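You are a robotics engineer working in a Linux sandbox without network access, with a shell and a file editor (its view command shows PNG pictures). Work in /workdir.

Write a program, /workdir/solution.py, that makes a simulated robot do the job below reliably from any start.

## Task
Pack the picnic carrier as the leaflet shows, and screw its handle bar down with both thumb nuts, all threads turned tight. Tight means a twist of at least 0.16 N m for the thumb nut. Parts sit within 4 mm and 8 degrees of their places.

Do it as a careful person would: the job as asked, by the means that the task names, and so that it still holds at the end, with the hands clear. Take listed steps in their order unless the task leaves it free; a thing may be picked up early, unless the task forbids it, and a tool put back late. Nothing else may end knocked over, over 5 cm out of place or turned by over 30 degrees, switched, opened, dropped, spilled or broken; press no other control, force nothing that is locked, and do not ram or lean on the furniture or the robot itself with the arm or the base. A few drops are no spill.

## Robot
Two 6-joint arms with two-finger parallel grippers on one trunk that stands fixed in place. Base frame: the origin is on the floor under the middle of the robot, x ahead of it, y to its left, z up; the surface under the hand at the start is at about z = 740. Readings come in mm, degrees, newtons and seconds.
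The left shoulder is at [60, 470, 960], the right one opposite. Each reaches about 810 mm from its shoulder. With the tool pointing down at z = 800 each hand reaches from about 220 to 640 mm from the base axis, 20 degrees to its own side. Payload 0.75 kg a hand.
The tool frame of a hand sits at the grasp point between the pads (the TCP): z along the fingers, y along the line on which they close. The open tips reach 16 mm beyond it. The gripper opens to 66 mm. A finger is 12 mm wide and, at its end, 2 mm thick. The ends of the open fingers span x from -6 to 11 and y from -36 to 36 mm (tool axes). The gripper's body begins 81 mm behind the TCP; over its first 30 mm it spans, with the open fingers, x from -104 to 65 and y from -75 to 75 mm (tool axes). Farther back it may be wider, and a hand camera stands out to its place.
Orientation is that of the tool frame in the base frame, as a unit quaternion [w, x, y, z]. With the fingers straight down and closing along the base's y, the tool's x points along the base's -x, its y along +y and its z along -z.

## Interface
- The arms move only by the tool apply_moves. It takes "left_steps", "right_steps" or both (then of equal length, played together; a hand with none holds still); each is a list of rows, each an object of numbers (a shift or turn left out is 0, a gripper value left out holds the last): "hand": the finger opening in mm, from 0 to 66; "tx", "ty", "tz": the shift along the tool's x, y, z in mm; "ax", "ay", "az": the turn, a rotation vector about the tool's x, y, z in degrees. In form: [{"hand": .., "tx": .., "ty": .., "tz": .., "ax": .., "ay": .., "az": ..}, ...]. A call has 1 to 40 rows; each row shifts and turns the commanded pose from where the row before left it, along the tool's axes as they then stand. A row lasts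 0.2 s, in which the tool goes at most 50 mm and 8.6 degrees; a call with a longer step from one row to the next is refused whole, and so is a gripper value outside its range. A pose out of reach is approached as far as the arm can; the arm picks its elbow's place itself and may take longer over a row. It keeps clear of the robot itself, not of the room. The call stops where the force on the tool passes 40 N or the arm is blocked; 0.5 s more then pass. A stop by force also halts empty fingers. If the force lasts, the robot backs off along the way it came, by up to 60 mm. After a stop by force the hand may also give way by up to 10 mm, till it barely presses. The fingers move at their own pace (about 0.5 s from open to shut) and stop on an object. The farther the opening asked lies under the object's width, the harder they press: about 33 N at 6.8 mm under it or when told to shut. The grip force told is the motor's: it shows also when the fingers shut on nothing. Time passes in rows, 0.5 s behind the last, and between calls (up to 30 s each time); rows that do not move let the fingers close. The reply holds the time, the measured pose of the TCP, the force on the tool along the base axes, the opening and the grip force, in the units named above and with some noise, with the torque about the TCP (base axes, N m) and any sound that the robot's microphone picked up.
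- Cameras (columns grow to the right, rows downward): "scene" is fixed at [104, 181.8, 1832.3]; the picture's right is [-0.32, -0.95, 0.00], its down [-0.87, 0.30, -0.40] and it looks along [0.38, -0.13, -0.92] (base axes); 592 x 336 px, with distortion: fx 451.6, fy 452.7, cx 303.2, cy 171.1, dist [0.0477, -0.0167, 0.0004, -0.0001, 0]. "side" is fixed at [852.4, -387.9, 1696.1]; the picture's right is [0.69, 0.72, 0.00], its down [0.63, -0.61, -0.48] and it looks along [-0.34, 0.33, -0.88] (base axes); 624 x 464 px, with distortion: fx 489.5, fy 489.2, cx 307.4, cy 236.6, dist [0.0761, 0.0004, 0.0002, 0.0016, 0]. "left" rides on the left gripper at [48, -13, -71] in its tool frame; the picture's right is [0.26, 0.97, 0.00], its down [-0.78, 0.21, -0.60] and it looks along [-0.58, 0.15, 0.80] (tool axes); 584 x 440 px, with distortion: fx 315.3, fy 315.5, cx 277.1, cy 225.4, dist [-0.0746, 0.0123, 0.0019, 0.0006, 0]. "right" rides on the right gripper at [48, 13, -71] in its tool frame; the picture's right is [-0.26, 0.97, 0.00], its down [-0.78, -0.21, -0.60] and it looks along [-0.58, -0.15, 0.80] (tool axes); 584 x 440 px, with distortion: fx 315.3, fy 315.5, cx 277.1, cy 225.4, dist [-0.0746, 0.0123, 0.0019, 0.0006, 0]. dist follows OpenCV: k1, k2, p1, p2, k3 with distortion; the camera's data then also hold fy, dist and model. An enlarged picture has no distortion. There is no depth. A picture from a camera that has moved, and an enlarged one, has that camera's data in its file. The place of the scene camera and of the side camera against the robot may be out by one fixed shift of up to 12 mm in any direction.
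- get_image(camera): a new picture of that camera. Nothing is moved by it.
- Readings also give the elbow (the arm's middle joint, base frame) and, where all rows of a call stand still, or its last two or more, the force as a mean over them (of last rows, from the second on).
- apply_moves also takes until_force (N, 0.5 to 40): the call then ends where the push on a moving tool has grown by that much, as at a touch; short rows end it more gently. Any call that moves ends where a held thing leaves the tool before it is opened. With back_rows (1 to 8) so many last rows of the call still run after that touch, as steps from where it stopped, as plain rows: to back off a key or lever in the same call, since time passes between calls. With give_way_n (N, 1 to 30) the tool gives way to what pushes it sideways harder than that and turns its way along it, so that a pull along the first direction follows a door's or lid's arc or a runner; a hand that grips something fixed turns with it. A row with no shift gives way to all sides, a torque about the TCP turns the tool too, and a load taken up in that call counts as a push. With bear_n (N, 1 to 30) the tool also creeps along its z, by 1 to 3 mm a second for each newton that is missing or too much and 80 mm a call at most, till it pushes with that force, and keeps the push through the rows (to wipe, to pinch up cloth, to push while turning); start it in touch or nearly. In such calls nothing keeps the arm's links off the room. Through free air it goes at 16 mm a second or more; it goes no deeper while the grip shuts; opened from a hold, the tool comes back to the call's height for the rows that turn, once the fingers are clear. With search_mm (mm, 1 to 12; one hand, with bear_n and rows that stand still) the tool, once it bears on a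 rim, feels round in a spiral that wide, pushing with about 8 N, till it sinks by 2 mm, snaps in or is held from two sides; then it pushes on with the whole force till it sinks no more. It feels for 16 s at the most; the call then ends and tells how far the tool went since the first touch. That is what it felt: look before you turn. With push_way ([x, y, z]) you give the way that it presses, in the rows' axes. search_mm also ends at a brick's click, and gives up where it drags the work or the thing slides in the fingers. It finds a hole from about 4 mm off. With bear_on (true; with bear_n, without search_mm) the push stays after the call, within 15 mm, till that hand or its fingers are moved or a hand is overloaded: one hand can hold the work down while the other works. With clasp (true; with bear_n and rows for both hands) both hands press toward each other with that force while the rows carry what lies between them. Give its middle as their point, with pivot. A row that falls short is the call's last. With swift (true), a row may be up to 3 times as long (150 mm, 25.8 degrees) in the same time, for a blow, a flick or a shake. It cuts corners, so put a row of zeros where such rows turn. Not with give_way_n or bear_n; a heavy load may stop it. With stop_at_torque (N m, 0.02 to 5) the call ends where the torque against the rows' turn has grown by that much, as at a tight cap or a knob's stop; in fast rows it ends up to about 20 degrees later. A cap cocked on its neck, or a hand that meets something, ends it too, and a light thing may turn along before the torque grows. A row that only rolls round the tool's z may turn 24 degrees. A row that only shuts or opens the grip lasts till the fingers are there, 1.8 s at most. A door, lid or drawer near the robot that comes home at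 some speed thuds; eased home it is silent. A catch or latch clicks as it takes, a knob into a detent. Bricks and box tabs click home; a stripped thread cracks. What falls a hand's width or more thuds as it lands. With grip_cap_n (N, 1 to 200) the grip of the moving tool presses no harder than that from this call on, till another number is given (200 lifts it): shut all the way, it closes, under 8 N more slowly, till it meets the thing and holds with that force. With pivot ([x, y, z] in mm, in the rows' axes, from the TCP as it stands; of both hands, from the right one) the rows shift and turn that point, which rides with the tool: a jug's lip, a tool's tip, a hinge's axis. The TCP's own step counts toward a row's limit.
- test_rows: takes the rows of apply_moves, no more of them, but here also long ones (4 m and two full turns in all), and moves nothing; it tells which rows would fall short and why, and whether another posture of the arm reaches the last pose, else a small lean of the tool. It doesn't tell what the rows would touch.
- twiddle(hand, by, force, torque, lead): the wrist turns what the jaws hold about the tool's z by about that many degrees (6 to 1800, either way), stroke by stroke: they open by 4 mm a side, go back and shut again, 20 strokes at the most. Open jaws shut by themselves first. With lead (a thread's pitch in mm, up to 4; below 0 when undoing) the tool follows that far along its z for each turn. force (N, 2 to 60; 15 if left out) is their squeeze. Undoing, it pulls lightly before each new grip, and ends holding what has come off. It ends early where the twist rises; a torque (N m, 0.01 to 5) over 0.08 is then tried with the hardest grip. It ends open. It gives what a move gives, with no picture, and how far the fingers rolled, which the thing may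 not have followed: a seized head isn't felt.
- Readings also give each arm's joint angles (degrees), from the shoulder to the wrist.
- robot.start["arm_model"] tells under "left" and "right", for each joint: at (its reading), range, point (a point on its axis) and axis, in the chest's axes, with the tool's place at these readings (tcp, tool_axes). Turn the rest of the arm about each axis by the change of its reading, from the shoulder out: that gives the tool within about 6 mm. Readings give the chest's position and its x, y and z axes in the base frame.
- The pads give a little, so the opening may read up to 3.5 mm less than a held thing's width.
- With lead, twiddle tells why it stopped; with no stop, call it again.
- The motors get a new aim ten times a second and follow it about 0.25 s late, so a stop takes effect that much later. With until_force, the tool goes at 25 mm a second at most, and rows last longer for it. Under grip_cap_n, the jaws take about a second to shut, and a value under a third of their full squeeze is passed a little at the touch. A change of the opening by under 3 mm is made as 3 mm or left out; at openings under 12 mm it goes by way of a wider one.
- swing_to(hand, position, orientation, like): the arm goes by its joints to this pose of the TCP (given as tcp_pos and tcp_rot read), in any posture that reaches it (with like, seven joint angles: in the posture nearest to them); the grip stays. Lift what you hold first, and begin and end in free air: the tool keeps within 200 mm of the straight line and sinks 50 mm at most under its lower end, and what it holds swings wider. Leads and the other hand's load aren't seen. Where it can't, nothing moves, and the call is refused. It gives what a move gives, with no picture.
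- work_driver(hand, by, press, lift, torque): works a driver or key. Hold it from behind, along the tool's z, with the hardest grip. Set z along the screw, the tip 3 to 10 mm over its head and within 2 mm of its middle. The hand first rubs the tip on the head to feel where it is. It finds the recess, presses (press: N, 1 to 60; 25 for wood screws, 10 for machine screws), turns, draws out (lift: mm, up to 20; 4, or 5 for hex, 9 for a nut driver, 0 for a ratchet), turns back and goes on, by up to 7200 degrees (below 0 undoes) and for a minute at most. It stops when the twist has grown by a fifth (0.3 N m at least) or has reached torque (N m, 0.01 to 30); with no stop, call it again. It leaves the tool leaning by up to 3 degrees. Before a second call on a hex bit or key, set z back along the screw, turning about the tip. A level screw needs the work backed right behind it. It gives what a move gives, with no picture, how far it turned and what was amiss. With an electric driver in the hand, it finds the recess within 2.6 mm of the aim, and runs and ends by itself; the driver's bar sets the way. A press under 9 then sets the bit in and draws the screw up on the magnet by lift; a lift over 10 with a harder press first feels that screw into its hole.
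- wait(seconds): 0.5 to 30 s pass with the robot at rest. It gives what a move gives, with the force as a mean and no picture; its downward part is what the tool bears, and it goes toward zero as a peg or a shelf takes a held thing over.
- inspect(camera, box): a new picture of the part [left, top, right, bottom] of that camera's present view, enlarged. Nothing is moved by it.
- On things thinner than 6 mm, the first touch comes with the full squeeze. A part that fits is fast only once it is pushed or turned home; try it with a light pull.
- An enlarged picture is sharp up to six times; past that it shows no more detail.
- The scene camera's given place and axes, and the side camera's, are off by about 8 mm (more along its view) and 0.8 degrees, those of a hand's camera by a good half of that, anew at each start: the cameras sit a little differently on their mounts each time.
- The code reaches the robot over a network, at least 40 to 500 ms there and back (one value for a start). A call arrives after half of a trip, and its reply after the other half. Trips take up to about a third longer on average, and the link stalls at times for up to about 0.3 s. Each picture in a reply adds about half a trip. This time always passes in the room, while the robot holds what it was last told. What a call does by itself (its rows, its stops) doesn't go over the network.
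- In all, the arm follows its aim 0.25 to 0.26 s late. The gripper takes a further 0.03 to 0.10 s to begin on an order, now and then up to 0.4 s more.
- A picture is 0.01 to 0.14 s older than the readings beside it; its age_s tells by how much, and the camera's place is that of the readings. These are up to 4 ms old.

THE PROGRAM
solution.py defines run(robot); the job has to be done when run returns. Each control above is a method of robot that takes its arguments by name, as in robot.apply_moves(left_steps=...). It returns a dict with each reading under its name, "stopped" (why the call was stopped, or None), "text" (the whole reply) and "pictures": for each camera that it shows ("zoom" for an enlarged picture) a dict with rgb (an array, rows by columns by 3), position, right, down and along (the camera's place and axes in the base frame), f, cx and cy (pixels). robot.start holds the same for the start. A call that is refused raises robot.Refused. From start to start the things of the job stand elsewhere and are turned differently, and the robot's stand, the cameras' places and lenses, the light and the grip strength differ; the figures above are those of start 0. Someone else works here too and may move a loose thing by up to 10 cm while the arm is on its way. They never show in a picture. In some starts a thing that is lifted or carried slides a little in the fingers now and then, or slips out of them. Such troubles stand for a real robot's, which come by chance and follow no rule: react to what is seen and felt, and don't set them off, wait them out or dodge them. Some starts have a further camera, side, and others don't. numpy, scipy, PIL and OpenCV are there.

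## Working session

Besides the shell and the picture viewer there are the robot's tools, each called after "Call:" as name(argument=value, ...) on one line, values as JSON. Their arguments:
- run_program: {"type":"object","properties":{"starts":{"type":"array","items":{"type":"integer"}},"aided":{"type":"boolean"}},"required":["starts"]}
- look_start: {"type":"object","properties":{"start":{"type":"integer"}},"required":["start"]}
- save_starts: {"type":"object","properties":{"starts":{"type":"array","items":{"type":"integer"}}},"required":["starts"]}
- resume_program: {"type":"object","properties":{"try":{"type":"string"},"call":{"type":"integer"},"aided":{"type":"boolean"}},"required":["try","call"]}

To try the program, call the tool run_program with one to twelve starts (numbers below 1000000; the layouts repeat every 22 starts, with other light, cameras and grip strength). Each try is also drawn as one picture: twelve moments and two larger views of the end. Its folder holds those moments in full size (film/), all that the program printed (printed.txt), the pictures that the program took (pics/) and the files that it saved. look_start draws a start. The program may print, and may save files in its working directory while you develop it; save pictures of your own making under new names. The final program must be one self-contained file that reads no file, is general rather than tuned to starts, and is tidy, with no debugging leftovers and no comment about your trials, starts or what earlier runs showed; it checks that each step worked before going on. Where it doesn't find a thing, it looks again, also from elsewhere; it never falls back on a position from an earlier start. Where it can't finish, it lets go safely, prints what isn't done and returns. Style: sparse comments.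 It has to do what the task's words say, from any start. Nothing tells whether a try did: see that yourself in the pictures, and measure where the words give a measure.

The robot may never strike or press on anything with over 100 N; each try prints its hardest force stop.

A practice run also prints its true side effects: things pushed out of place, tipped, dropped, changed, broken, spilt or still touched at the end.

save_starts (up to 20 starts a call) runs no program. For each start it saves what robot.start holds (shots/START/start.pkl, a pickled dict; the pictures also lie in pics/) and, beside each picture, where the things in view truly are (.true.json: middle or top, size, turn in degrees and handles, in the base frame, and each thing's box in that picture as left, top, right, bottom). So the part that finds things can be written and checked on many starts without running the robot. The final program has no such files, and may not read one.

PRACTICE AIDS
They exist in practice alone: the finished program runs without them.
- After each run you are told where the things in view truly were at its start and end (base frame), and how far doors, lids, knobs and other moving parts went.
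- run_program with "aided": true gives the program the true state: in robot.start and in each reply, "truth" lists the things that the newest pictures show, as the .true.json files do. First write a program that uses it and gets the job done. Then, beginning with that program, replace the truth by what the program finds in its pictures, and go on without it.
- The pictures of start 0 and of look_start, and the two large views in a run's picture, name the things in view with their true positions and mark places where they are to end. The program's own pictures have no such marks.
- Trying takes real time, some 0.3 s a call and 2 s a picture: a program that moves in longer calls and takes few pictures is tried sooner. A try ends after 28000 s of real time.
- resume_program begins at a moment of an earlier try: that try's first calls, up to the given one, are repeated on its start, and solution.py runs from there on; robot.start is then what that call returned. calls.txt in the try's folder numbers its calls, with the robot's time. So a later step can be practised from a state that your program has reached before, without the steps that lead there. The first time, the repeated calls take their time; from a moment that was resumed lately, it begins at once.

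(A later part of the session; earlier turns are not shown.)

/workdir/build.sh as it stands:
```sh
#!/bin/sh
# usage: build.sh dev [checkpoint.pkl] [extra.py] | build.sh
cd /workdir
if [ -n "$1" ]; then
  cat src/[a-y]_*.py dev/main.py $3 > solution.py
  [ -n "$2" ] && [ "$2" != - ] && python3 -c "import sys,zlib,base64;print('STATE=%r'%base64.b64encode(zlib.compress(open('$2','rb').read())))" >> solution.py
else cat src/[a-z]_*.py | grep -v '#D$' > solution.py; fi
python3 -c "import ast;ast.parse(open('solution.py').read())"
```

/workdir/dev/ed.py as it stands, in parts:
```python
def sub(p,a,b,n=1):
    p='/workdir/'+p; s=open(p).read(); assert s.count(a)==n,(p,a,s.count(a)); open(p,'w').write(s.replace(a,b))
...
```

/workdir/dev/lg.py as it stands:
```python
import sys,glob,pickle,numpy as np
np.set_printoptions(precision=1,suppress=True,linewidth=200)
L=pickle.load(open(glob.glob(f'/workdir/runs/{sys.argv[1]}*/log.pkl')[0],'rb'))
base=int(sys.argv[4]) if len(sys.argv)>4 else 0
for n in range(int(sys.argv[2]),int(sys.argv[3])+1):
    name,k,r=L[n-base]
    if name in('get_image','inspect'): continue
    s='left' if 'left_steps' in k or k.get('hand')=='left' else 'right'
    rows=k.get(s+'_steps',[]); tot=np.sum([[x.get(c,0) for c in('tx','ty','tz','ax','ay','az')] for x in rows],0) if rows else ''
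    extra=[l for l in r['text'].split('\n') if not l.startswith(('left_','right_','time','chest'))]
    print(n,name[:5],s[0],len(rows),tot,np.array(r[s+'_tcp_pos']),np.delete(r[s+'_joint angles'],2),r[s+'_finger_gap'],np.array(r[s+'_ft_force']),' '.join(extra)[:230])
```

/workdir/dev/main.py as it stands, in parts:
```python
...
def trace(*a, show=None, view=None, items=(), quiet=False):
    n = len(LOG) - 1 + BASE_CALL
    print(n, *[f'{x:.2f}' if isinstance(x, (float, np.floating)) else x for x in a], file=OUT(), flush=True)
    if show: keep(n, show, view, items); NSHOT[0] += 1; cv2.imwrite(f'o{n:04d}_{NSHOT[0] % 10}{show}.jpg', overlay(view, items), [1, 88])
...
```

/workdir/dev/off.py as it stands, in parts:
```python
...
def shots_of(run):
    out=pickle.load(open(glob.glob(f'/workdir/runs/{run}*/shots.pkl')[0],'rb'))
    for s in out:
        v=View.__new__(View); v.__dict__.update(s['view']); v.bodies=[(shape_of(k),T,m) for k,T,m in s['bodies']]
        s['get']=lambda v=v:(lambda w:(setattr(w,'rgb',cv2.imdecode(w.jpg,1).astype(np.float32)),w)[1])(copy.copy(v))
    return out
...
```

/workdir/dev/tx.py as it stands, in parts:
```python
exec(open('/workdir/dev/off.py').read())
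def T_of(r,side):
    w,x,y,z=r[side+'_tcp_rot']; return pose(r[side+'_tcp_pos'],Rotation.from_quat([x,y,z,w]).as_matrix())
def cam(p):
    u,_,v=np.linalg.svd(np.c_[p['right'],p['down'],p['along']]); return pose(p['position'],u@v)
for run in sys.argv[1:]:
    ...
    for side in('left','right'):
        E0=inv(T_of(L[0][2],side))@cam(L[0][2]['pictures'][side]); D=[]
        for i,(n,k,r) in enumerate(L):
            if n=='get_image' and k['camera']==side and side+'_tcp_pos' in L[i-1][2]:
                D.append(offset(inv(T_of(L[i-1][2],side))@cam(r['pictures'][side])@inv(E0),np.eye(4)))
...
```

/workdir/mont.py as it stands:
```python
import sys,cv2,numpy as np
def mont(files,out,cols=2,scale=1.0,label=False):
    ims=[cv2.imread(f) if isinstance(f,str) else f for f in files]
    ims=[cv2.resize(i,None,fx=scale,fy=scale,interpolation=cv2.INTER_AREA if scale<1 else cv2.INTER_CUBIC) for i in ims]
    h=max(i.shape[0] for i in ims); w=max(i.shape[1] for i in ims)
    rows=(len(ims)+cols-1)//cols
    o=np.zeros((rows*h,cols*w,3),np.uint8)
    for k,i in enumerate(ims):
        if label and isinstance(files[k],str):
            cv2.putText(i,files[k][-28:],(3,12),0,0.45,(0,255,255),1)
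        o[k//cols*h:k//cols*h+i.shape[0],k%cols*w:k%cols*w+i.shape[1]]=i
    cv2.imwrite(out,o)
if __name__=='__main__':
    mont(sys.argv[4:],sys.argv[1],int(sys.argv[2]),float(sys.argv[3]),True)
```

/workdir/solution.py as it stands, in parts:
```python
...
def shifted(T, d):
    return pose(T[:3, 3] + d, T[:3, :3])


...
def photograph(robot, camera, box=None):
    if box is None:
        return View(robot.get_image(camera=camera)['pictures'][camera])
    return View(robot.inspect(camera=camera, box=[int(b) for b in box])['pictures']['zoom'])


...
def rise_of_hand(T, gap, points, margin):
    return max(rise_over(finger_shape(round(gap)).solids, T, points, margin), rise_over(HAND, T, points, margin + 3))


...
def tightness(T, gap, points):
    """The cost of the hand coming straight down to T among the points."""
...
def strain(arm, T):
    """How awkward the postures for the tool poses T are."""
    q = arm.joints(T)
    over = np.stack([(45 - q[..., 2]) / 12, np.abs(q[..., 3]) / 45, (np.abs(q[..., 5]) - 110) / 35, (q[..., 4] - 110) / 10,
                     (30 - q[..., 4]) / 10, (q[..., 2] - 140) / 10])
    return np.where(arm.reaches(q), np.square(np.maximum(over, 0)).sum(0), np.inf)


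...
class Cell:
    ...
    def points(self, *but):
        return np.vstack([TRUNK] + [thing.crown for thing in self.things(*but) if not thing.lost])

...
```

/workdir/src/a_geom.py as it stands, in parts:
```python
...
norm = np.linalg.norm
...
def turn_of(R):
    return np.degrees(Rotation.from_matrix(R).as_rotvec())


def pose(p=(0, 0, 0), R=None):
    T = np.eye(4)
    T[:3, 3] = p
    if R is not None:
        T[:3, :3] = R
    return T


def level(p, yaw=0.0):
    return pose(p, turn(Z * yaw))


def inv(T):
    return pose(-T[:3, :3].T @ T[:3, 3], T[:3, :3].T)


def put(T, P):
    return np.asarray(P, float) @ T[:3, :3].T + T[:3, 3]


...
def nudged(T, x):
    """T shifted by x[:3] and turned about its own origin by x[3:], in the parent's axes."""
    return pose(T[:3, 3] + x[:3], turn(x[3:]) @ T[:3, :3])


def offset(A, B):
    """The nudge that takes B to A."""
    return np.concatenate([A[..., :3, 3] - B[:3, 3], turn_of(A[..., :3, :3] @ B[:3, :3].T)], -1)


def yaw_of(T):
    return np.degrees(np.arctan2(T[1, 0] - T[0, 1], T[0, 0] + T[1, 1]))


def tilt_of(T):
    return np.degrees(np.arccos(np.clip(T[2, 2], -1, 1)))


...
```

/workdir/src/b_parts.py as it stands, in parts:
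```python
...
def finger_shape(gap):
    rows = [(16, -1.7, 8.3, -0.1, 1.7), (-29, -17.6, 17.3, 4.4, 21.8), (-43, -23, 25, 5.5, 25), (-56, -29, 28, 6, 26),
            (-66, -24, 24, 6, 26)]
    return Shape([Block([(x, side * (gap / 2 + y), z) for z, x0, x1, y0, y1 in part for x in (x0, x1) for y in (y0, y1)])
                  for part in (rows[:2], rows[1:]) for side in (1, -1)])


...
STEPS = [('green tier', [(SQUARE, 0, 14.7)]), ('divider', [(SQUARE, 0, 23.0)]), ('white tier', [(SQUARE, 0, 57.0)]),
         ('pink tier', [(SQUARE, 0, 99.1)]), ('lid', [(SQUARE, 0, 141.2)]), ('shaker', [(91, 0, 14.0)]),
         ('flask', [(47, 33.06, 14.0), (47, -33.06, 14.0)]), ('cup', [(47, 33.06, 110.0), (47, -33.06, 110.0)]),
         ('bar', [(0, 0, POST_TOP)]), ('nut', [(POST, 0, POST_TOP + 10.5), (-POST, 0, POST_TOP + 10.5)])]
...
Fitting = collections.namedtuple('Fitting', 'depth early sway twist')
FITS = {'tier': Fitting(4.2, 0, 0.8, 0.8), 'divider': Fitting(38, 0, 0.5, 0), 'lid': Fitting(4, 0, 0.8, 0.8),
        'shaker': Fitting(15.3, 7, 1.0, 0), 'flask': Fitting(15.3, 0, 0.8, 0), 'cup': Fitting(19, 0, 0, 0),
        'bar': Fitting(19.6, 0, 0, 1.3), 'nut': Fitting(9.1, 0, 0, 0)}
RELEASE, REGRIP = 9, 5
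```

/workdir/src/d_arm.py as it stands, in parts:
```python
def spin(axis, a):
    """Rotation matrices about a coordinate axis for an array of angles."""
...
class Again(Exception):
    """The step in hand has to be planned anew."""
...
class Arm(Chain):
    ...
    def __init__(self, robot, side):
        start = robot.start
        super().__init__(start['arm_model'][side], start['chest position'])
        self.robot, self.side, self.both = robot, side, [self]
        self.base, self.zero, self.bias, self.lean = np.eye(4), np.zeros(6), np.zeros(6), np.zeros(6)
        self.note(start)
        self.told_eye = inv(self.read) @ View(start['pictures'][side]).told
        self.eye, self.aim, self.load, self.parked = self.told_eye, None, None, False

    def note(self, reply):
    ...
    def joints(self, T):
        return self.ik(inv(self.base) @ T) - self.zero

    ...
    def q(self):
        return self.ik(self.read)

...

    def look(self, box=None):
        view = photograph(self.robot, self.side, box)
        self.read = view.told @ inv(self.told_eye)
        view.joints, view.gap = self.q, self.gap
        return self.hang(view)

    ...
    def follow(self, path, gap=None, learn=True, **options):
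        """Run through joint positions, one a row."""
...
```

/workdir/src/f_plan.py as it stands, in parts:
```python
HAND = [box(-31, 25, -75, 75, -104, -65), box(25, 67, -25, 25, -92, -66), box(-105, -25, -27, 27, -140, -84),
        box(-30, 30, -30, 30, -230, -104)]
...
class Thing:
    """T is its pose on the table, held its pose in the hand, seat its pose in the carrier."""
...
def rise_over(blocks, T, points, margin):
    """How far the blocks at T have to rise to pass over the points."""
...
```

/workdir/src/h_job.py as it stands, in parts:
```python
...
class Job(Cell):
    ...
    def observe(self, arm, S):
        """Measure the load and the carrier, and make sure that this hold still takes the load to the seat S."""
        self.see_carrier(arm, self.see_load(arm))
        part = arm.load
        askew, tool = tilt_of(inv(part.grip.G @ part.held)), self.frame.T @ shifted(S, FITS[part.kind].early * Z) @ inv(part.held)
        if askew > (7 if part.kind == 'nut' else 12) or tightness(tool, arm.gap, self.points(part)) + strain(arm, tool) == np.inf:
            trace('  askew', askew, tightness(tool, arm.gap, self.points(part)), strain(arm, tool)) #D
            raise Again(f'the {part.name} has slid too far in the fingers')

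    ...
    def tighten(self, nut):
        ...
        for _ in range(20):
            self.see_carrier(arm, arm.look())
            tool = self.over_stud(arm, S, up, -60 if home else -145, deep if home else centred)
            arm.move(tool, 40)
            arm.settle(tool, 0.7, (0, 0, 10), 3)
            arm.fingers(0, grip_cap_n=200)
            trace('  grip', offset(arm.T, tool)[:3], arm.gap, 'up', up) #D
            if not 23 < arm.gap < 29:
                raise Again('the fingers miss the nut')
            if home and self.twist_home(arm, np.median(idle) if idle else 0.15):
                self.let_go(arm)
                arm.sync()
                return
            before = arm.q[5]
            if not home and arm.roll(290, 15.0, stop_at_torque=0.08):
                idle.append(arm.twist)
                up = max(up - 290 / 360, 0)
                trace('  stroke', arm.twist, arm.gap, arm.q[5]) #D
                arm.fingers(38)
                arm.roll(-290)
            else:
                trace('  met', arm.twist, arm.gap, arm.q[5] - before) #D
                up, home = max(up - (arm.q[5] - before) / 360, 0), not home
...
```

```bash
cd /workdir; python3 - <<'E'
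exec(open('/workdir/dev/off.py').read())
def T_of(r,side):
    w,x,y,z=r[side+'_tcp_rot']; return pose(r[side+'_tcp_pos'],Rotation.from_quat([x,y,z,w]).as_matrix())
def cam(p):
    u,_,v=np.linalg.svd(np.c_[p['right'],p['down'],p['along']]); return pose(p['position'],u@v)
L=pickle.load(open(f'/workdir/runs/030_start2/log.pkl','rb'))
print(L[736][0],list(L[736][2]),L[736][2]['text'],{k:v for k,v in L[736][2]['pictures']['left'].items()})
side='left'
E0=inv(T_of(L[0][2],side))@cam(L[0][2]['pictures'][side])
for i,(n,k,r) in enumerate(L):
    if n=='get_image' and k['camera']==side and side+'_tcp_pos' in L[i-1][2]:
        T=T_of(L[i-1][2],side); C=cam(r['pictures'][side])
        print(i,'tool',(inv(T)@C)[:3,3],'world d',C[:3,3]-put(T,[48,-13,-71]),'roll',L[i-1][2]['left_joint angles'][6],T[:3,3])
E
```

```text
get_image ['stopped', 'text', 'taken', 'truth', 'pictures'] taken {'position': array([ 361.3,   70.4, 1019. ]), 'right': array([-0.94, -0.33,  0.02]), 'down': array([-0.25,  0.76,  0.6 ]), 'along': array([-0.22,  0.56, -0.8 ]), 'f': 315.3, 'cx': 277.1, 'cy': 225.4, 'fy': 315.5, 'dist': array([-0.07,  0.01,  0.  ,  0.  ,  0.  ]), 'model': 'radial', 'age_s': 0.037, 'rgb': (440, 584, 3)}
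16 tool [ 49.19 -12.14 -71.04] world d [-1.17 -0.85 -0.22] roll 130.1 [437.8 -47.6 995.7]
18 tool [ 49.78 -12.48 -70.55] world d [-1.59 -0.11 -1.04] roll 47.5 [ 392.6   60.7 1016.6]
20 tool [ 47.49 -13.69 -71.76] world d [-0.98 -0.51  0.32] roll -18.6 [ 373.    25.4 1017.7]
22 tool [ 47.08 -13.25 -70.53] world d [-0.59 -0.86 -0.19] roll -89.4 [ 547.8  155.8 1027. ]
24 tool [ 46.51 -13.54 -70.82] world d [-1.46 -0.5  -0.41] roll -128.0 [ 534.   155.3 1021.2]
48 tool [ 47.78 -14.3  -69.97] world d [-1.3  -0.28 -1.01] roll -38.9 [342.5 133.5 855.2]
60 tool [ 49.79 -12.09 -71.1 ] world d [-1.99 -0.21  0.14] roll 72.7 [364.3 209.1 793.3]
67 tool [ 49.59 -12.59 -70.86] world d [-1.51 -0.63 -0.12] roll 76.8 [367.8 208.2 834. ]
69 tool [ 48.34 -14.07 -70.59] world d [-1.   -0.48 -0.44] roll 13.2 [307.6 -13.1 854.5]
79 tool [ 48.67 -11.13 -70.77] world d [-1.83 -0.74 -0.33] roll 104.9 [454.1 484.7 796.8]
86 tool [ 48.38 -11.21 -70.87] world d [-1.77 -0.47 -0.19] roll 103.3 [459.7 484.5 831. ]
155 tool [ 48.54 -11.57 -70.56] world d [-1.14 -1.04  0.36] roll 142.5 [436.   70.3 993.6]
157 tool [ 48.64 -13.45 -70.5 ] world d [-0.86 -0.05 -0.35] roll -36.9 [ 340.6  225.4 1026.5]
159 tool [ 46.68 -13.46 -71.8 ] world d [-1.4  -0.78 -0.07] roll -58.1 [255.9 -14.2 983.6]
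169 tool [ 48.59 -13.52 -70.55] world d [-0.23 -0.76 -0.44] roll 43.1 [581.2 361.7 863.1]
177 tool [ 49.15 -13.57 -70.69] world d [-1.13 -0.63 -0.28] roll 61.0 [346.9 -13.9 814.6]
179 tool [ 49.32 -13.57 -69.77] world d [-1.31 -0.64 -1.2 ] roll 61.0 [355.7  -8.9 807. ]
186 tool [ 49.62 -13.53 -70.75] world d [-1.6  -0.61 -0.22] roll 61.0 [353.6 -11.5 800. ]
191 tool [ 49.36 -12.98 -70.83] world d [-1.36 -0.06 -0.13] roll 61.2 [354.7 -11.2 863. ]
193 tool [ 48.75 -11.26 -71.21] world d [-1.7  -0.83  0.22] roll 86.1 [459.  511.9 859.1]
202 tool [ 47.67 -14.39 -70.62] world d [-1.39 -0.39 -0.33] roll -31.3 [347.2  15.3 849.3]
204 tool [ 47.51 -13.91 -70.55] world d [-0.89 -0.51 -0.45] roll -29.6 [349.1  15.2 838.2]
211 tool [ 47.57 -13.96 -70.81] world d [-0.94 -0.47 -0.19] roll -29.3 [351.7  10.3 834.3]
214 tool [ 47.52 -14.22 -70.94] world d [-1.2  -0.54 -0.06] roll -29.3 [351.   12.  839.5]
220 tool [ 47.75 -13.82 -70.82] world d [-0.81 -0.28 -0.18] roll -29.4 [350.9  11.4 833. ]
223 tool [ 47.5  -14.44 -70.67] world d [-1.41 -0.56 -0.33] roll -28.9 [351.2  11.9 840.4]
230 tool [ 47.46 -14.01 -70.86] world d [-0.99 -0.58 -0.15] roll -29.3 [352.3  10.9 833. ]
233 tool [ 47.59 -14.38 -70.61] world d [-1.37 -0.44 -0.39] roll -29.4 [349.5  11.5 839.8]
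236 tool [ 47.52 -14.16 -70.66] world d [-1.14 -0.51 -0.35] roll -29.3 [350.   11.4 832.3]
239 tool [ 47.47 -14.19 -71.04] world d [-1.16 -0.58  0.03] roll -29.3 [350.9  11.5 840.5]
245 tool [ 47.41 -14.16 -70.64] world d [-1.14 -0.62 -0.36] roll -29.6 [351.9  10.4 832.4]
248 tool [ 47.69 -14.15 -70.27] world d [-1.16 -0.3  -0.72] roll -30.1 [351.4  11.2 838.1]
257 tool [ 47.55 -13.92 -70.9 ] world d [-0.9  -0.48 -0.1 ] roll -29.4 [352.7   8.6 814.7]
261 tool [ 47.82 -11.   -70.59] world d [-1.69 -1.09 -0.37] roll 142.1 [527.6  78.5 788. ]
268 tool [ 47.78 -11.07 -71.03] world d [-1.74 -0.86  0.  ] roll 138.7 [529.1  81.  819.8]
270 tool [ 48.6  -14.12 -71.36] world d [-1.3  -0.02  0.17] roll -28.5 [508.5 109.3 848. ]
279 tool [ 49.3  -13.19 -71.31] world d [-1.32 -0.26 -0.14] roll 11.7 [586.4 415.5 799.1]
286 tool [ 49.23 -13.19 -71.41] world d [-1.28 -0.26 -0.14] roll 14.7 [590.3 414.5 833.8]
288 tool [ 48.87 -11.12 -70.79] world d [-1.84 -0.96 -0.18] roll 97.1 [608.2 420.7 856.2]
294 tool [ 47.67 -14.32 -70.17] world d [-1.32 -0.38 -0.8 ] roll -30.9 [351.4  11.9 850. ]
296 tool [ 47.58 -14.39 -70.27] world d [-1.39 -0.49 -0.68] roll -31.6 [352.5  14.5 838.3]
302 tool [ 47.42 -14.27 -70.68] world d [-1.25 -0.64 -0.28] roll -31.5 [351.6  14.2 795.9]
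307 tool [ 47.35 -14.34 -70.94] world d [-1.31 -0.71 -0.01] roll -31.2 [351.6  13.5 854.7]
309 tool [ 49.31 -11.61 -70.65] world d [-1.83 -0.54 -0.33] roll 77.5 [385.7 376.8 867.6]
317 tool [ 49.63 -13.52 -70.73] world d [-1.62 -0.58 -0.23] roll 60.1 [353.1 -16.2 859.3]
319 tool [ 49.81 -13.07 -70.73] world d [-1.81 -0.16 -0.23] roll 61.1 [352.5 -12.8 845.4]
328 tool [ 49.64 -13.16 -70.46] world d [-1.64 -0.25 -0.51] roll 61.3 [353.3 -11.4 840.8]
331 tool [ 49.47 -13.14 -70.86] world d [-1.46 -0.22 -0.12] roll 61.2 [352.9 -10.5 850.3]
338 tool [ 49.21 -13.26 -70.92] world d [-1.19 -0.33 -0.07] roll 61.3 [351.7  -9.6 841.4]
341 tool [ 49.19 -13.05 -71.06] world d [-1.19 -0.11  0.08] roll 61.2 [352.1 -10.2 846.4]
347 tool [ 49.46 -13.13 -70.65] world d [-1.45 -0.2  -0.32] roll 60.9 [353.8 -10.1 837.5]
354 tool [ 49.57 -13.05 -71.02] world d [-1.56 -0.12  0.05] roll 61.1 [352.5 -10.3 899.4]
356 tool [ 46.98 -13.91 -70.69] world d [-1.25 -0.57 -0.28] roll -92.5 [536.3 279.1 863.7]
376 tool [ 47.03 -13.35 -70.78] world d [-0.51 -0.91 -0.2 ] roll -73.2 [507.9 238.3 862.7]
386 tool [ 47.62 -13.78 -70.25] world d [-0.78 -0.41 -0.73] roll -27.3 [293.7  39.2 896.9]
388 tool [ 47.24 -14.03 -70.66] world d [-1.   -0.81 -0.32] roll -27.3 [298.8  39.8 886.9]
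395 tool [ 47.71 -14.12 -70.74] world d [-1.11 -0.35 -0.24] roll -26.6 [297.4  38.1 878.6]
402 tool [ 47.43 -14.   -71.27] world d [-0.97 -0.61  0.29] roll -26.7 [300.5  36.8 943.9]
404 tool [ 49.05 -12.37 -70.63] world d [-1.23 -0.05 -0.35] roll 75.1 [351.3 197.2 862.2]
411 tool [ 46.71 -13.11 -70.23] world d [-1.17 -0.61 -0.74] roll -91.9 [346.4  38.4 933.2]
413 tool [ 46.65 -13.1  -70.76] world d [-1.2  -0.64 -0.21] roll -91.8 [347.5  38.1 921.3]
424 tool [ 46.75 -12.77 -70.7 ] world d [-0.93 -0.87 -0.27] roll -91.4 [347.4  38.7 912.6]
432 tool [ 46.58 -13.13 -70.94] world d [-1.27 -0.64 -0.04] roll -91.8 [347.   35.8 975. ]
644 tool [ 47.87 -11.36 -70.19] world d [-1.51 -0.77 -0.69] roll 134.5 [507.5  32.7 861.7]
654 tool [ 49.38 -13.29 -70.01] world d [-1.71  0.07 -0.17] roll 0.8 [465.1 381.3 780.3]
661 tool [ 49.03 -13.68 -70.25] world d [-1.39 -0.39 -0.14] roll 0.4 [465.7 378.7 817.5]
663 tool [ 49.47 -12.6  -70.78] world d [-1.46 -0.46 -0.19] roll 45.1 [446.7 374.9 845.8]
671 tool [ 49.12 -11.21 -71.99] world d [-1.95 -0.75  1.04] roll 129.4 [351.3 109.9 989.8]
673 tool [ 48.87 -11.6  -70.6 ] world d [-1.54 -0.6  -0.36] roll 130.0 [349.8 111.4 976.4]
678 tool [ 46.78 -12.02 -70.79] world d [-1.46 -0.57 -0.17] roll -147.3 [349.4 110.  949.2]
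683 tool [ 49.05 -11.77 -70.5 ] world d [-1.58 -0.38 -0.49] roll 103.1 [362.3 204.1 779.5]
690 tool [ 49.15 -11.9  -71.04] world d [-1.5  -0.54  0.05] roll 103.7 [366.1 205.1 817.8]
692 tool [ 49.48 -11.91 -70.57] world d [-1.81 -0.38 -0.39] roll 89.9 [351.4 195.8 845.2]
698 tool [ 48.89 -11.34 -70.78] world d [-1.79 -0.58 -0.17] roll 130.1 [346.9 116.1 988.4]
700 tool [ 49.03 -11.42 -69.99] world d [-1.75 -0.73 -0.97] roll 129.9 [349.7 113.9 979.3]
705 tool [ 46.83 -11.61 -70.72] world d [-1.55 -0.98 -0.24] roll -147.5 [350.2 114.1 948.6]
710 tool [ 47.15 -11.92 -70.74] world d [-1.15 -0.75 -0.23] roll -148.0 [ 348.3  113.1 1013. ]
713 tool [ 48.43 -10.88 -70.36] world d [-2.14 -0.42 -0.58] roll 139.5 [349.4 114.1 972.6]
720 tool [ 48.4  -11.66 -70.81] world d [-1.31 -0.5  -0.16] roll 144.5 [346.8 114.2 949.3]
729 tool [ 48.13 -11.26 -70.49] world d [-1.74 -0.24 -0.48] roll 144.1 [346.8 112.3 949. ]
736 tool [ 48.68 -11.69 -70.88] world d [-1.26 -0.77 -0.09] roll 144.6 [344.3 117.9 948.4]
745 tool [ 48.32 -11.66 -70.81] world d [-1.32 -0.41 -0.16] roll 144.7 [343.5 114.5 946.5]
753 tool [ 48.94 -11.56 -70.54] world d [-1.39 -1.03 -0.42] roll 144.1 [342.4 115.1 944.6]
761 tool [ 48.55 -11.7  -70.69] world d [-1.27 -0.63 -0.28] roll 144.1 [341.8 120.  941.2]
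770 tool [ 49.25 -13.35 -71.23] world d [-1.18 -0.54  0.26] roll 59.8 [341.8 114.9 974.8]
```

```bash
cd /workdir; python3 - <<'E'
exec(open('/workdir/dev/off.py').read())
np.set_printoptions(precision=3)
def T_of(r,side):
    w,x,y,z=r[side+'_tcp_rot']; return pose(r[side+'_tcp_pos'],Rotation.from_quat([x,y,z,w]).as_matrix())
def cam(p):
    u,_,v=np.linalg.svd(np.c_[p['right'],p['down'],p['along']]); return pose(p['position'],u@v)
for run in ('1','2','4','5','6','7'):
  L=pickle.load(open(f'/workdir/runs/030_start{run}/log.pkl','rb'))
  for side,other in(('left','right'),('right','left')):
    P=[(T_of(L[i-1][2],side),cam(r['pictures'][side])) for i,(n,k,r) in enumerate(L) if n=='get_image' and k['camera']==side and side+'_tcp_pos' in L[i-1][2]]
    A=np.vstack([np.c_[T[:3,:3],np.eye(3)] for T,C in P]); b=np.concatenate([C[:3,3]-T[:3,3] for T,C in P])
    x=np.linalg.lstsq(A,b,rcond=None)[0]
    E=Rotation.from_matrix([T[:3,:3].T@C[:3,:3] for T,C in P]).mean().as_matrix()
    rot=np.array([turn_of(C[:3,:3]@E.T@T[:3,:3].T) for T,C in P])
    E0=T_of(L[0][2],side)[:3,:3].T@cam(L[0][2]['pictures'][side])[:3,:3]
    still=np.array([offset(T_of(L[i][2],side),T_of(L[i-1][2],side)) for i in range(3,len(L)) if all(other+'_steps' in L[j][1] for j in(i,i-1,i-2))])
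    print(run,side,'e',x[:3],'d',x[3:],'res',(A@x-b).reshape(-1,3).std(0),'rot',rot.mean(0),rot.std(0),'E0err',turn_of(E0@E.T),'still',still.std(0)/1.414)
print(L[1][2].get('left_tcp_rot'),L[0][2]['pictures']['left']['right'].tolist())
E
```

```text
1 left e [ 48.046 -12.764 -70.861] d [-0.954 -0.677 -0.123] res [0.211 0.203 0.283] rot [-0.051 -0.068  0.001] [0.054 0.062 0.116] E0err [ 0.039 -0.009  0.035] still [0.032 0.047 0.051 0.023 0.001 0.023]
1 right e [ 48.14   12.681 -71.016] d [ 0.543  0.274 -0.292] res [0.222 0.253 0.395] rot [-0.033 -0.028 -0.   ] [0.089 0.074 0.146] E0err [-0.018 -0.109  0.078] still [0.035 0.042 0.048 0.016 0.011 0.019]
2 left e [ 48.066 -12.736 -70.94 ] d [-1.34  -0.575 -0.196] res [0.273 0.196 0.316] rot [0.002 0.005 0.001] [0.073 0.09  0.106] E0err [ 0.008 -0.022 -0.011] still [0.031 0.041 0.038 0.013 0.004 0.015]
2 right e [ 48.058  12.735 -70.915] d [ 0.693  0.106 -0.152] res [0.229 0.273 0.288] rot [ 0.002  0.022 -0.002] [0.072 0.077 0.122] E0err [0.039 0.021 0.019] still [0.023 0.028 0.02  0.01  0.006 0.015]
4 left e [ 48.017 -12.73  -70.796] d [ 0.897  0.585 -0.017] res [0.154 0.206 0.285] rot [ 0.001 -0.106  0.006] [0.06  0.059 0.118] E0err [ 0.091 -0.053 -0.054] still [0.022 0.023 0.043 0.013 0.007 0.009]
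4 right e [ 48.056  12.689 -70.879] d [-0.449 -0.18  -0.085] res [0.196 0.245 0.328] rot [ 0.019 -0.095 -0.001] [0.069 0.069 0.091] E0err [-0.038 -0.068  0.004] still [0.03  0.037 0.04  0.016 0.012 0.013]
5 left e [ 48.041 -12.817 -70.521] d [-0.832 -0.496  0.29 ] res [0.231 0.227 0.298] rot [-0.056 -0.032  0.006] [0.101 0.066 0.154] E0err [0.143 0.024 0.051] still [0.033 0.028 0.031 0.017 0.007 0.016]
5 right e [ 48.07   12.66  -70.694] d [0.367 0.187 0.062] res [0.266 0.242 0.27 ] rot [-0.057 -0.022 -0.003] [0.062 0.07  0.158] E0err [ 0.078 -0.013  0.043] still [0.04  0.046 0.028 0.015 0.01  0.018]
6 left e [ 48.046 -12.804 -70.793] d [ 1.232 -0.459 -0.086] res [0.177 0.181 0.308] rot [-0.024  0.065 -0.005] [0.064 0.052 0.08 ] E0err [ 0.042 -0.002 -0.031] still [0.018 0.036 0.027 0.004 0.004 0.012]
6 right e [ 48.087  12.683 -70.767] d [-0.533  0.385 -0.022] res [0.228 0.193 0.269] rot [-0.016  0.081  0.008] [0.056 0.058 0.103] E0err [0.014 0.086 0.073] still [0.043 0.043 0.063 0.021 0.011 0.02 ]
7 left e [ 48.044 -12.778 -70.806] d [-0.292 -0.973 -0.063] res [0.178 0.202 0.246] rot [ 0.011 -0.057  0.006] [0.059 0.066 0.091] E0err [-0.037 -0.044 -0.063] still [0.023 0.031 0.023 0.007 0.007 0.011]
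7 right e [ 48.114  12.701 -71.15 ] d [ 0.251  0.509 -0.357] res [0.183 0.186 0.321] rot [ 0.022 -0.038  0.001] [0.062 0.071 0.101] E0err [-0.051 -0.125  0.063] still [0.039 0.051 0.036 0.018 0.008 0.011]
[-0.006, 0.003, 1.0, 0.007] [-0.2517, 0.9676, 0.0214]
```

```bash
cd /workdir; python3 - <<'E'
exec(open('/workdir/dev/off.py').read())
from scipy.optimize import least_squares
np.set_printoptions(precision=3)
def T_of(r,side):
    w,x,y,z=r[side+'_tcp_rot']; return pose(r[side+'_tcp_pos'],Rotation.from_quat([x,y,z,w]).as_matrix())
def cam(p):
    u,_,v=np.linalg.svd(np.c_[p['right'],p['down'],p['along']]); return pose(p['position'],u@v)
for run in ('1','2','4','5'):
  L=pickle.load(open(f'/workdir/runs/030_start{run}/log.pkl','rb'))
  print(L[0][2]['chest position'],L[0][2]['chest axes'],L[400][2].get('chest position'),L[400][2].get('chest axes'))
  for side,other in(('left','right'),('right','left')):
    I=[i for i,(n,k,r) in enumerate(L) if n=='get_image' and k['camera']==side and side+'_tcp_pos' in L[i-1][2]]
    P=[(T_of(L[i-1][2],side),cam(L[i][2]['pictures'][side])) for i in I]
    E0=inv(P[0][0])@P[0][1]; c=pose((0,0,960))
    def res(x): 
        B=c@nudged(np.eye(4),x[:6])@inv(c); E=nudged(E0,x[6:])
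        return np.array([offset(inv(B)@C@inv(E),T) for T,C in P])
    x=least_squares(lambda x:(res(x)*[1,1,1,3,3,3]).ravel(),np.zeros(12),loss='soft_l1',f_scale=.2).x
    r=res(x)
    # motion in the next call of the other arm or the same (unknown); last row length
    print(run,side,'B',x[:6],'res',r.std(0),'median abs',np.median(np.abs(r),0), 'max',np.abs(r).max(0))
E
```

```text
[0.1, 0.0, 959.9] [[1.0, -0.0002, 0.0], [0.0002, 1.0, 0.0], [0.0, 0.0, 1.0]] [0.1, 0.0, 959.9] [[1.0, 0.0, 0.0], [0.0, 1.0, 0.0], [0.0, 0.0, 1.0]]
1 left B [-0.962 -0.768 -0.169 -0.041 -0.06   0.012] res [0.217 0.201 0.304 0.053 0.062 0.117] median abs [0.155 0.135 0.138 0.034 0.04  0.046] max [0.677 0.536 1.224 0.145 0.221 0.419]
1 right B [ 0.556  0.1   -0.322 -0.022 -0.03   0.011] res [0.241 0.275 0.446 0.087 0.073 0.147] median abs [0.131 0.159 0.195 0.049 0.039 0.052] max [0.666 0.835 2.24  0.448 0.227 0.628]
[0.0, 0.1, 960.0] [[1.0, -0.0002, 0.0], [0.0002, 1.0, 0.0], [0.0, 0.0, 1.0]] [0.0, 0.1, 960.0] [[1.0, 0.0, 0.0], [0.0, 1.0, 0.0], [0.0, 0.0, 1.0]]
2 left B [-1.388 -0.573 -0.044  0.006  0.008 -0.002] res [0.317 0.221 0.305 0.073 0.09  0.106] median abs [0.172 0.139 0.14  0.048 0.038 0.038] max [1.89  0.693 1.212 0.223 0.46  0.414]
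2 right B [ 0.686  0.122  0.146  0.005  0.015 -0.007] res [0.225 0.232 0.286 0.071 0.078 0.122] median abs [0.1   0.141 0.165 0.045 0.039 0.049] max [0.848 0.679 1.163 0.253 0.374 0.443]
[0.1, -0.1, 960.1] [[1.0, -0.0002, 0.0], [0.0002, 1.0, 0.0], [0.0, 0.0, 1.0]] [0.1, -0.1, 960.1] [[1.0, 0.0, 0.0], [0.0, 1.0, 0.0], [0.0, 0.0, 1.0]]
4 left B [ 0.948  0.498 -0.314 -0.012 -0.088  0.017] res [0.185 0.213 0.279 0.058 0.057 0.118] median abs [0.137 0.128 0.133 0.038 0.043 0.038] max [0.432 0.563 1.385 0.264 0.126 0.563]
4 right B [-0.437 -0.197 -0.38   0.023 -0.085 -0.003] res [0.202 0.235 0.323 0.069 0.065 0.091] median abs [0.133 0.103 0.155 0.038 0.047 0.045] max [0.683 1.084 1.747 0.312 0.225 0.365]
[0.0, 0.1, 960.0] [[1.0, -0.0002, 0.0], [0.0002, 1.0, 0.0], [0.0, 0.0, 1.0]] [0.0, 0.1, 960.0] [[1.0, 0.0, 0.0], [0.0, 1.0, 0.0], [0.0, 0.0, 1.0]]
5 left B [-0.861 -0.534  0.288 -0.038 -0.028 -0.   ] res [0.218 0.286 0.294 0.1   0.062 0.155] median abs [0.127 0.14  0.147 0.043 0.042 0.046] max [0.794 1.336 0.815 0.467 0.161 0.474]
5 right B [ 0.42   0.112 -0.012 -0.036 -0.014 -0.004] res [0.262 0.225 0.264 0.061 0.069 0.158] median abs [0.138 0.154 0.167 0.044 0.048 0.045] max [1.102 0.526 0.825 0.191 0.23  0.76 ]
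```

```bash
cd /workdir; cat > dev/ty.py <<'E'
exec(open('/workdir/dev/off.py').read())
for run in sys.argv[1:]:
    S=shots_of(run)
    for l in open(glob.glob(f'/workdir/runs/{run}*/trace.txt')[0]):
        w=l.split()
        if len(w)>1 and w[1] in('askew','centred'):
            i=int(w[0]); s=max((s for s in S if s['show']=='carrier' and s['n']<=i),key=lambda s:s['n']); v=s['get']()
            h=max((s for s in S if s['show']=='held' and s['n']<=i),key=lambda s:s['n']); kind=h['items'][0][0]
            if kind not in('shaker','nut'): continue
            held=inv(v.tool)@h['items'][0][1]; F=s['items'][0][1]
            P=np.vstack([Thing('frame',F).crown]+[Thing(t[0],F@t[2]).crown for t in s['things'] if t[2] is not None])
            seat=min(dict(STEPS)[kind],key=lambda p:norm(put(F,p)-v.tool[:3,3]))
            tool=F@pose(np.array(seat)+Z*FITS[kind].early)@level((0,0,0),yaw_of(inv(F)@h['items'][0][1]))@inv(held)
            ms=np.arange(-6,8,.5)
            f=max([m for m in ms if not rise_over(finger_shape(round(v.gap)).solids,tool,P,m)],default=-9); g=max([m for m in ms if not rise_over(HAND,tool,P,m)],default=-9)
            print(run,i,w[1],kind,w[2],'fingers',f,'hand',g,'held',held[:3,3],f'tilt {tilt_of(tool@pose(R=spin(1,180.0))):.1f}')
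E
python3 dev/ty.py 030_start1 030_start2 030_start4 030_start5 030_start6 030_start7; cat dev/p2.py | head -30
```

```text
030_start1 249 askew shaker 3.64 fingers 7.5 hand 2.5 held [26.73 -0.37 86.7 ] tilt 17.7
030_start1 271 askew shaker 22.57 fingers -9 hand -9 held [-7.43  2.39 90.26] tilt 8.5
030_start1 325 centred shaker [ fingers 4.0 hand 5.5 held [25.46  0.14 87.61] tilt 15.8
030_start1 628 askew nut 0.34 fingers 1.0 hand 7.5 held [ 1.45  0.01 16.98] tilt 0.3
030_start2 448 askew shaker 1.56 fingers 5.0 hand 4.0 held [23.97 -0.3  86.83] tilt 15.6
030_start2 478 centred shaker [ fingers 2.0 hand 7.0 held [20.88  0.04 87.85] tilt 13.2
030_start2 678 askew nut 0.30 fingers -0.5 hand 7.5 held [ 0.62 -0.21 15.64] tilt 0.3
030_start4 252 askew shaker 0.75 fingers 0.5 hand 6.0 held [22.64 -0.62 85.47] tilt 13.4
030_start4 275 askew shaker 0.84 fingers 1.0 hand 7.0 held [21.68  0.54 86.59] tilt 13.2
030_start4 305 centred shaker [ fingers 3.0 hand 7.0 held [22.59 -1.43 88.02] tilt 14.2
030_start4 455 askew nut 0.40 fingers 0.0 hand 7.5 held [ 1.2  -0.14 16.43] tilt 0.5
030_start4 479 askew nut 0.60 fingers 0.5 hand 7.5 held [-0.68 -0.16 17.21] tilt 0.6
030_start4 646 askew nut 0.06 fingers 0.5 hand 7.5 held [-1.65  0.18 17.19] tilt 0.1
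030_start5 256 centred shaker [ fingers 3.5 hand 7.0 held [22.78 -2.58 88.27] tilt 14.5
030_start6 281 askew shaker 7.67 fingers 7.5 hand -3.5 held [31.1  -0.53 83.62] tilt 21.6
030_start6 314 centred shaker [0.54 fingers 7.5 hand 7.5 held [20.93 -0.25 87.77] tilt 13.4
030_start6 586 askew nut 0.04 fingers 1.0 hand 7.5 held [-0.14  0.   17.33] tilt 0.1
030_start7 329 askew shaker 0.95 fingers 0.5 hand 7.0 held [21.72 -0.52 87.43] tilt 13.2
030_start7 357 centred shaker [-0.01 fingers 3.5 hand 6.5 held [22.21 -1.78 87.75] tilt 14.3
030_start7 630 askew nut 0.27 fingers 1.0 hand 7.5 held [ 0.4  -0.08 16.78] tilt 0.3
exec(open('/workdir/dev/off.py').read())
P=carrier_before('shaker')+Z*TABLE
def clear(blocks,T):
    for m in np.arange(0,15,.5):
        if rise_over(blocks,T,P,m): return m
    return 15
for zg,early in ((64,8),(66,11),(67,13)):
  for tilt in (0,-10,-14,-18,-24,-30,-42,-54,10,14,20,30,42,54):
    out=[]
    for b in range(0,181,15):
        g=Grip((0,0,zg),b,tilt,28); T=pose((91,0,TABLE+13+early))@g.G
        out.append((clear(finger_shape(36).solids,T),clear(HAND,T)))
    if max(min(o) for o in out)>2: print(zg,early,tilt,*[f'{15*k}:{a:.0f}/{b:.0f}' for k,(a,b) in enumerate(out) if min(a,b)>1])
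```

```bash
cd /workdir; sed -n '/^8[0-9] /,/^12[0-9] /p' runs/030_start7/trace.txt | cut -c1-220 | head -30; python3 dev/lg.py 030_start7 88 100 | cut -c1-330; python3 - <<'E'
import pickle
L=pickle.load(open('/workdir/runs/030_start7/log.pkl','rb'))
for i in (89,95,96,97,100): print(i,[(t['name'][:9],t['centre'],t['yaw'],t['tilt']) for t in L[i][2]['truth'] if abs(t['centre'][0]-420)<250 and abs(t['centre'][1])<330])
print(L[96][2]['text'])
E
```

```text
88 apply r 2 [ 4.2 -5.6  2.4  0.   0.6  0.2] [518.9   2.6 775.8] [ 42.9  65.5  37.8  11.5  56.8 157.7] 24.5 [-11.2 -10.6   2.9] right joints allow a turn about the tool's z of: [10.0, -330.0]
89 apply r 2 [0. 0. 0. 0. 0. 0.] [519.5   3.2 775.9] [ 43.   65.6  37.8  11.5  56.6 157.7] 4.7 [-3.2 -3.2  3.5] right joints allow a turn about the tool's z of: [10.0, -330.0]
90 apply r 2 [0. 0. 0. 0. 0. 0.] [519.5   3.2 775.9] [ 43.   65.6  37.8  11.5  56.6 157.7] 4.7 [-3.5 -4.5  4.2] right joints allow a turn about the tool's z of: [10.0, -330.0]
91 apply r 1 [ 13.7   5.6 -22.5  -0.5   1.4  -0.5] [517.3   1.5 778.3] [ 42.9  65.5  37.3  11.6  58.2 157.4] 4.7 [-0.3 -0.7 -7. ] right joints allow a turn about the tool's z of: [10.0, -330.0]
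92 apply r 1 [-2.1 -0.9 -1.6  0.2 -0.6  0.1] [516.9   0.4 776.2] [ 42.9  65.5  37.7  11.6  58.  157.3] 4.7 [ 4.2  4.2 -8.6] right joints allow a turn about the tool's z of: [10.0, -330.0]
93 apply r 1 [ 5.9  0.3 -7.7 -0.1  0.6  0.6] [515.8  -1.  776.6] [ 42.9  65.4  37.6  11.4  58.7 157.8] 4.7 [  8.6   8.  -11.7] right joints allow a turn about the tool's z of: [10.0, -330.0]
94 apply r 1 [ 1.9 -0.3 -4.6  0.   0.  -0.7] [515.1  -1.6 777.7] [ 42.8  65.3  37.6  11.4  59.2 157.9] 4.7 [  4.3   3.9 -12.2] right joints allow a turn about the tool's z of: [10.0, -330.0]
95 apply r 1 [ 3.4 -6.6 -3.6  0.3 -0.   0.2] [514.2   0.3 784.8] [ 43.1  65.1  36.6  11.1  60.4 158.4] 4.7 [ -0.5  -1.4 -11.9] right joints allow a turn about the tool's z of: [10.0, -330.0]
96 apply r 40 [  38.5 -130.7   25.2   35.5   -2.5  -95.6] [506.6  -4.3 776.5] [ 42.8  64.4  39.5  13.   60.  152.2] 4.7 [-16.6 -14.3   0.4] right joints allow a turn about the tool's z of: [20.0, -320.0] stops so far: 1, the hardest at 40 N stopped in row 5 (right hand): the force on the tool passed its limit at 40 N (the readin
97 apply r 2 [0. 0. 0. 0. 0. 0.] [508.6  -2.5 777.2] [ 42.8  64.5  39.4  13.   59.2 152.2] 14.8 [ 7.6  6.4 -0.4] right joints allow a turn about the tool's z of: [20.0, -320.0] stops so far: 1, the hardest at 40 N
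98 apply r 6 [ 29.9  -2.4 -64.3  -0.6   1.6  -0.1] [510.5  -2.  835.3] [ 42.7  60.4  36.3  12.   65.9 154.2] 14.8 [11.2  9.3 -3.1] right joints allow a turn about the tool's z of: [20.0, -330.0] stops so far: 1, the hardest at 40 N
99 apply r 2 [0. 0. 0. 0. 0. 0.] [510.3  -1.2 835.9] [ 42.7  60.3  36.3  12.2  65.8 154.2] 65.9 [ 9.5  9.3 -3.3] right joints allow a turn about the tool's z of: [20.0, -330.0] stops so far: 1, the hardest at 40 N
100 swing r 0  [509.5  -1.9 833. ] [ 42.7  60.3  36.9  12.2  65.4 154.2] 65.9 [17.4 17.2 -2.8] stops so far: 1, the hardest at 40 N
89 [('carrier f', [515.0, 7.0, 836.0], -25.0, 0), ('pink tier', [630.0, 238.0, 763.0], -61.0, 0), ('cross div', [412.0, -224.0, 755.0], -87.0, 0), ('tier lid', [393.0, 217.0, 754.0], -151.0, 0), ('sake cup', [563.0, -153.0, 754.0], 97.0, 0), ('sake flas', [631.0, -284.0, 798.0], 50.0, 0), ('thumb nut', [508.0, -263.0, 748.0], -126.0, 0)]
95 [('carrier f', [510.0, 4.0, 844.0], -25.0, 0), ('pink tier', [630.0, 238.0, 763.0], -61.0, 0), ('cross div', [412.0, -224.0, 755.0], -87.0, 0), ('tier lid', [393.0, 217.0, 754.0], -151.0, 0), ('sake cup', [563.0, -153.0, 754.0], 97.0, 0), ('sake flas', [631.0, -284.0, 798.0], 50.0, 0), ('thumb nut', [508.0, -263.0, 748.0], -126.0, 0)]
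96 [('carrier f', [502.0, -2.0, 836.0], -20.0, 0), ('pink tier', [630.0, 238.0, 763.0], -61.0, 0), ('cross div', [412.0, -224.0, 755.0], -87.0, 0), ('tier lid', [393.0, 217.0, 754.0], -151.0, 0), ('sake cup', [563.0, -153.0, 754.0], 97.0, 0), ('sake flas', [631.0, -284.0, 798.0], 50.0, 0), ('thumb nut', [508.0, -263.0, 748.0], -126.0, 0)]
97 [('carrier f', [502.0, -2.0, 836.0], -20.0, 0), ('pink tier', [630.0, 238.0, 763.0], -61.0, 0), ('cross div', [412.0, -224.0, 755.0], -87.0, 0), ('tier lid', [393.0, 217.0, 754.0], -151.0, 0), ('sake cup', [563.0, -153.0, 754.0], 97.0, 0), ('sake flas', [631.0, -284.0, 798.0], 50.0, 0), ('thumb nut', [508.0, -263.0, 748.0], -126.0, 0)]
100 [('carrier f', [502.0, -2.0, 836.0], -20.0, 0), ('pink tier', [630.0, 238.0, 763.0], -61.0, 0), ('cross div', [412.0, -224.0, 755.0], -87.0, 0), ('tier lid', [393.0, 217.0, 754.0], -151.0, 0), ('sake cup', [563.0, -153.0, 754.0], 97.0, 0), ('sake flas', [631.0, -284.0, 798.0], 50.0, 0), ('thumb nut', [508.0, -263.0, 748.0], -126.0, 0)]
time: 167.7
left_tcp_pos: [82.9, 227.1, 1132.5]
left_tcp_rot: [0.011, 0.665, 0.747, 0.001]
left_ft_force: [-0.1, -1.4, -0.5]
left_wrist_torque: [0.05, 0.01, 0.0]
left_finger_gap: 65.9
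left_finger_force: 0.0
left_joint angles: [85.4, -20.8, 0.0, 97.2, -0.9, 102.7, 1.7]
left_elbow: [55.9, 519.9, 1262.1]
right_tcp_pos: [506.6, -4.3, 776.5]
right_tcp_rot: [-0.122, 0.828, 0.534, 0.124]
right_ft_force: [-16.6, -14.3, 0.4]
right_wrist_torque: [0.15, -0.11, 0.12]
right_finger_gap: 4.7
right_finger_force: 29.7
right_joint angles: [42.8, 64.4, 0.0, 39.5, 13.0, 60.0, 152.2]
right_elbow: [277.0, -269.0, 1036.0]
right joints allow a turn about the tool's z of: [20.0, -320.0]
chest position: [0.1, 0.0, 959.8]
chest axes: [[1.0, 0.0, 0.0], [0.0, 1.0, 0.0], [0.0, 0.0, 1.0]]
stops so far: 1, the hardest at 40 N
stopped in row 5 (right hand): the force on the tool passed its limit at 40 N (the readings are from after the stop); the commanded pose is now the measured one
```

```bash
cd /workdir; nproc; cat dev/ed.py; python3 - <<'E'
exec(open('dev/ed.py').read())
sub('src/d_arm.py','''    def look(self, box=None):
        view = photograph(self.robot, self.side, box)
        self.read = view.told @ inv(self.told_eye)
        view.joints, view.gap = self.q, self.gap
''','''    def look(self):
        """The camera's told place is the newest reading, once its lever and its fixed shift against the TCP's are taken off."""
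        view = photograph(self.robot, self.side)
        place, R = view.told[:3, 3], view.told[:3, :3] @ self.told_eye[:3, :3].T
        self.levers = np.vstack([self.levers, np.c_[R, np.eye(3), place - self.read[:3, 3]]])
        apart = self.levers[-3:, :6] @ np.linalg.lstsq(self.levers[:, :6], self.levers[:, 6], rcond=None)[0]
        self.read = pose(place - apart, R)
        view.joints, view.gap = self.q, self.gap
''')
sub('src/d_arm.py','''        self.eye, self.aim, self.load, self.parked = self.told_eye, None, None, False
''','''        self.eye, self.levers = self.told_eye, np.zeros((0, 7))
        self.aim, self.load, self.parked = None, None, False
''')
sub('src/h_job.py','''        if askew > (7 if part.kind == 'nut' else 12) or tightness(tool, arm.gap, self.points(part)) + strain(arm, tool) == np.inf:
            trace('  askew', askew, tightness(tool, arm.gap, self.points(part)), strain(arm, tool)) #D
''','''        if askew > (7 if part.kind == 'nut' else 12) or rise_of_hand(tool, arm.gap, self.points(part), -1) or strain(arm, tool) == np.inf:
            trace('  askew', askew, rise_of_hand(tool, arm.gap, self.points(part), -1), strain(arm, tool)) #D
''')
sub('src/b_parts.py',"'nut': Fitting(9.1, 0, 0, 0)","'nut': Fitting(9.1, 4, 0, 0)")
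sub('src/h_job.py','''            before = arm.q[5]
''','''            before = arm.q[5]
''')
sub('src/h_job.py','''                raise Again('the fingers miss the nut')
''','''                raise Again('the fingers miss the nut')
            # A hand that lags behind the sinking nut would lift the carrier and shake the tiers about.
            arm.follow([arm.joints(shifted(arm.T, -2 * Z))], learn=False)
''')
E
./build.sh dev - && wc solution.py
```

```text
2
def sub(p,a,b,n=1):
    p='/workdir/'+p; s=open(p).read(); assert s.count(a)==n,(p,a,s.count(a)); open(p,'w').write(s.replace(a,b))
def cut(p,a,z,b):
    """replace from the start of a up to (not including) z"""
    p='/workdir/'+p; s=open(p).read(); assert s.count(a)==1,(p,a,s.count(a)); i=s.index(a); j=s.index(z,i+1) if z else len(s); open(p,'w').write(s[:i]+b+s[j:])
 1935 12548 99562 solution.py
```

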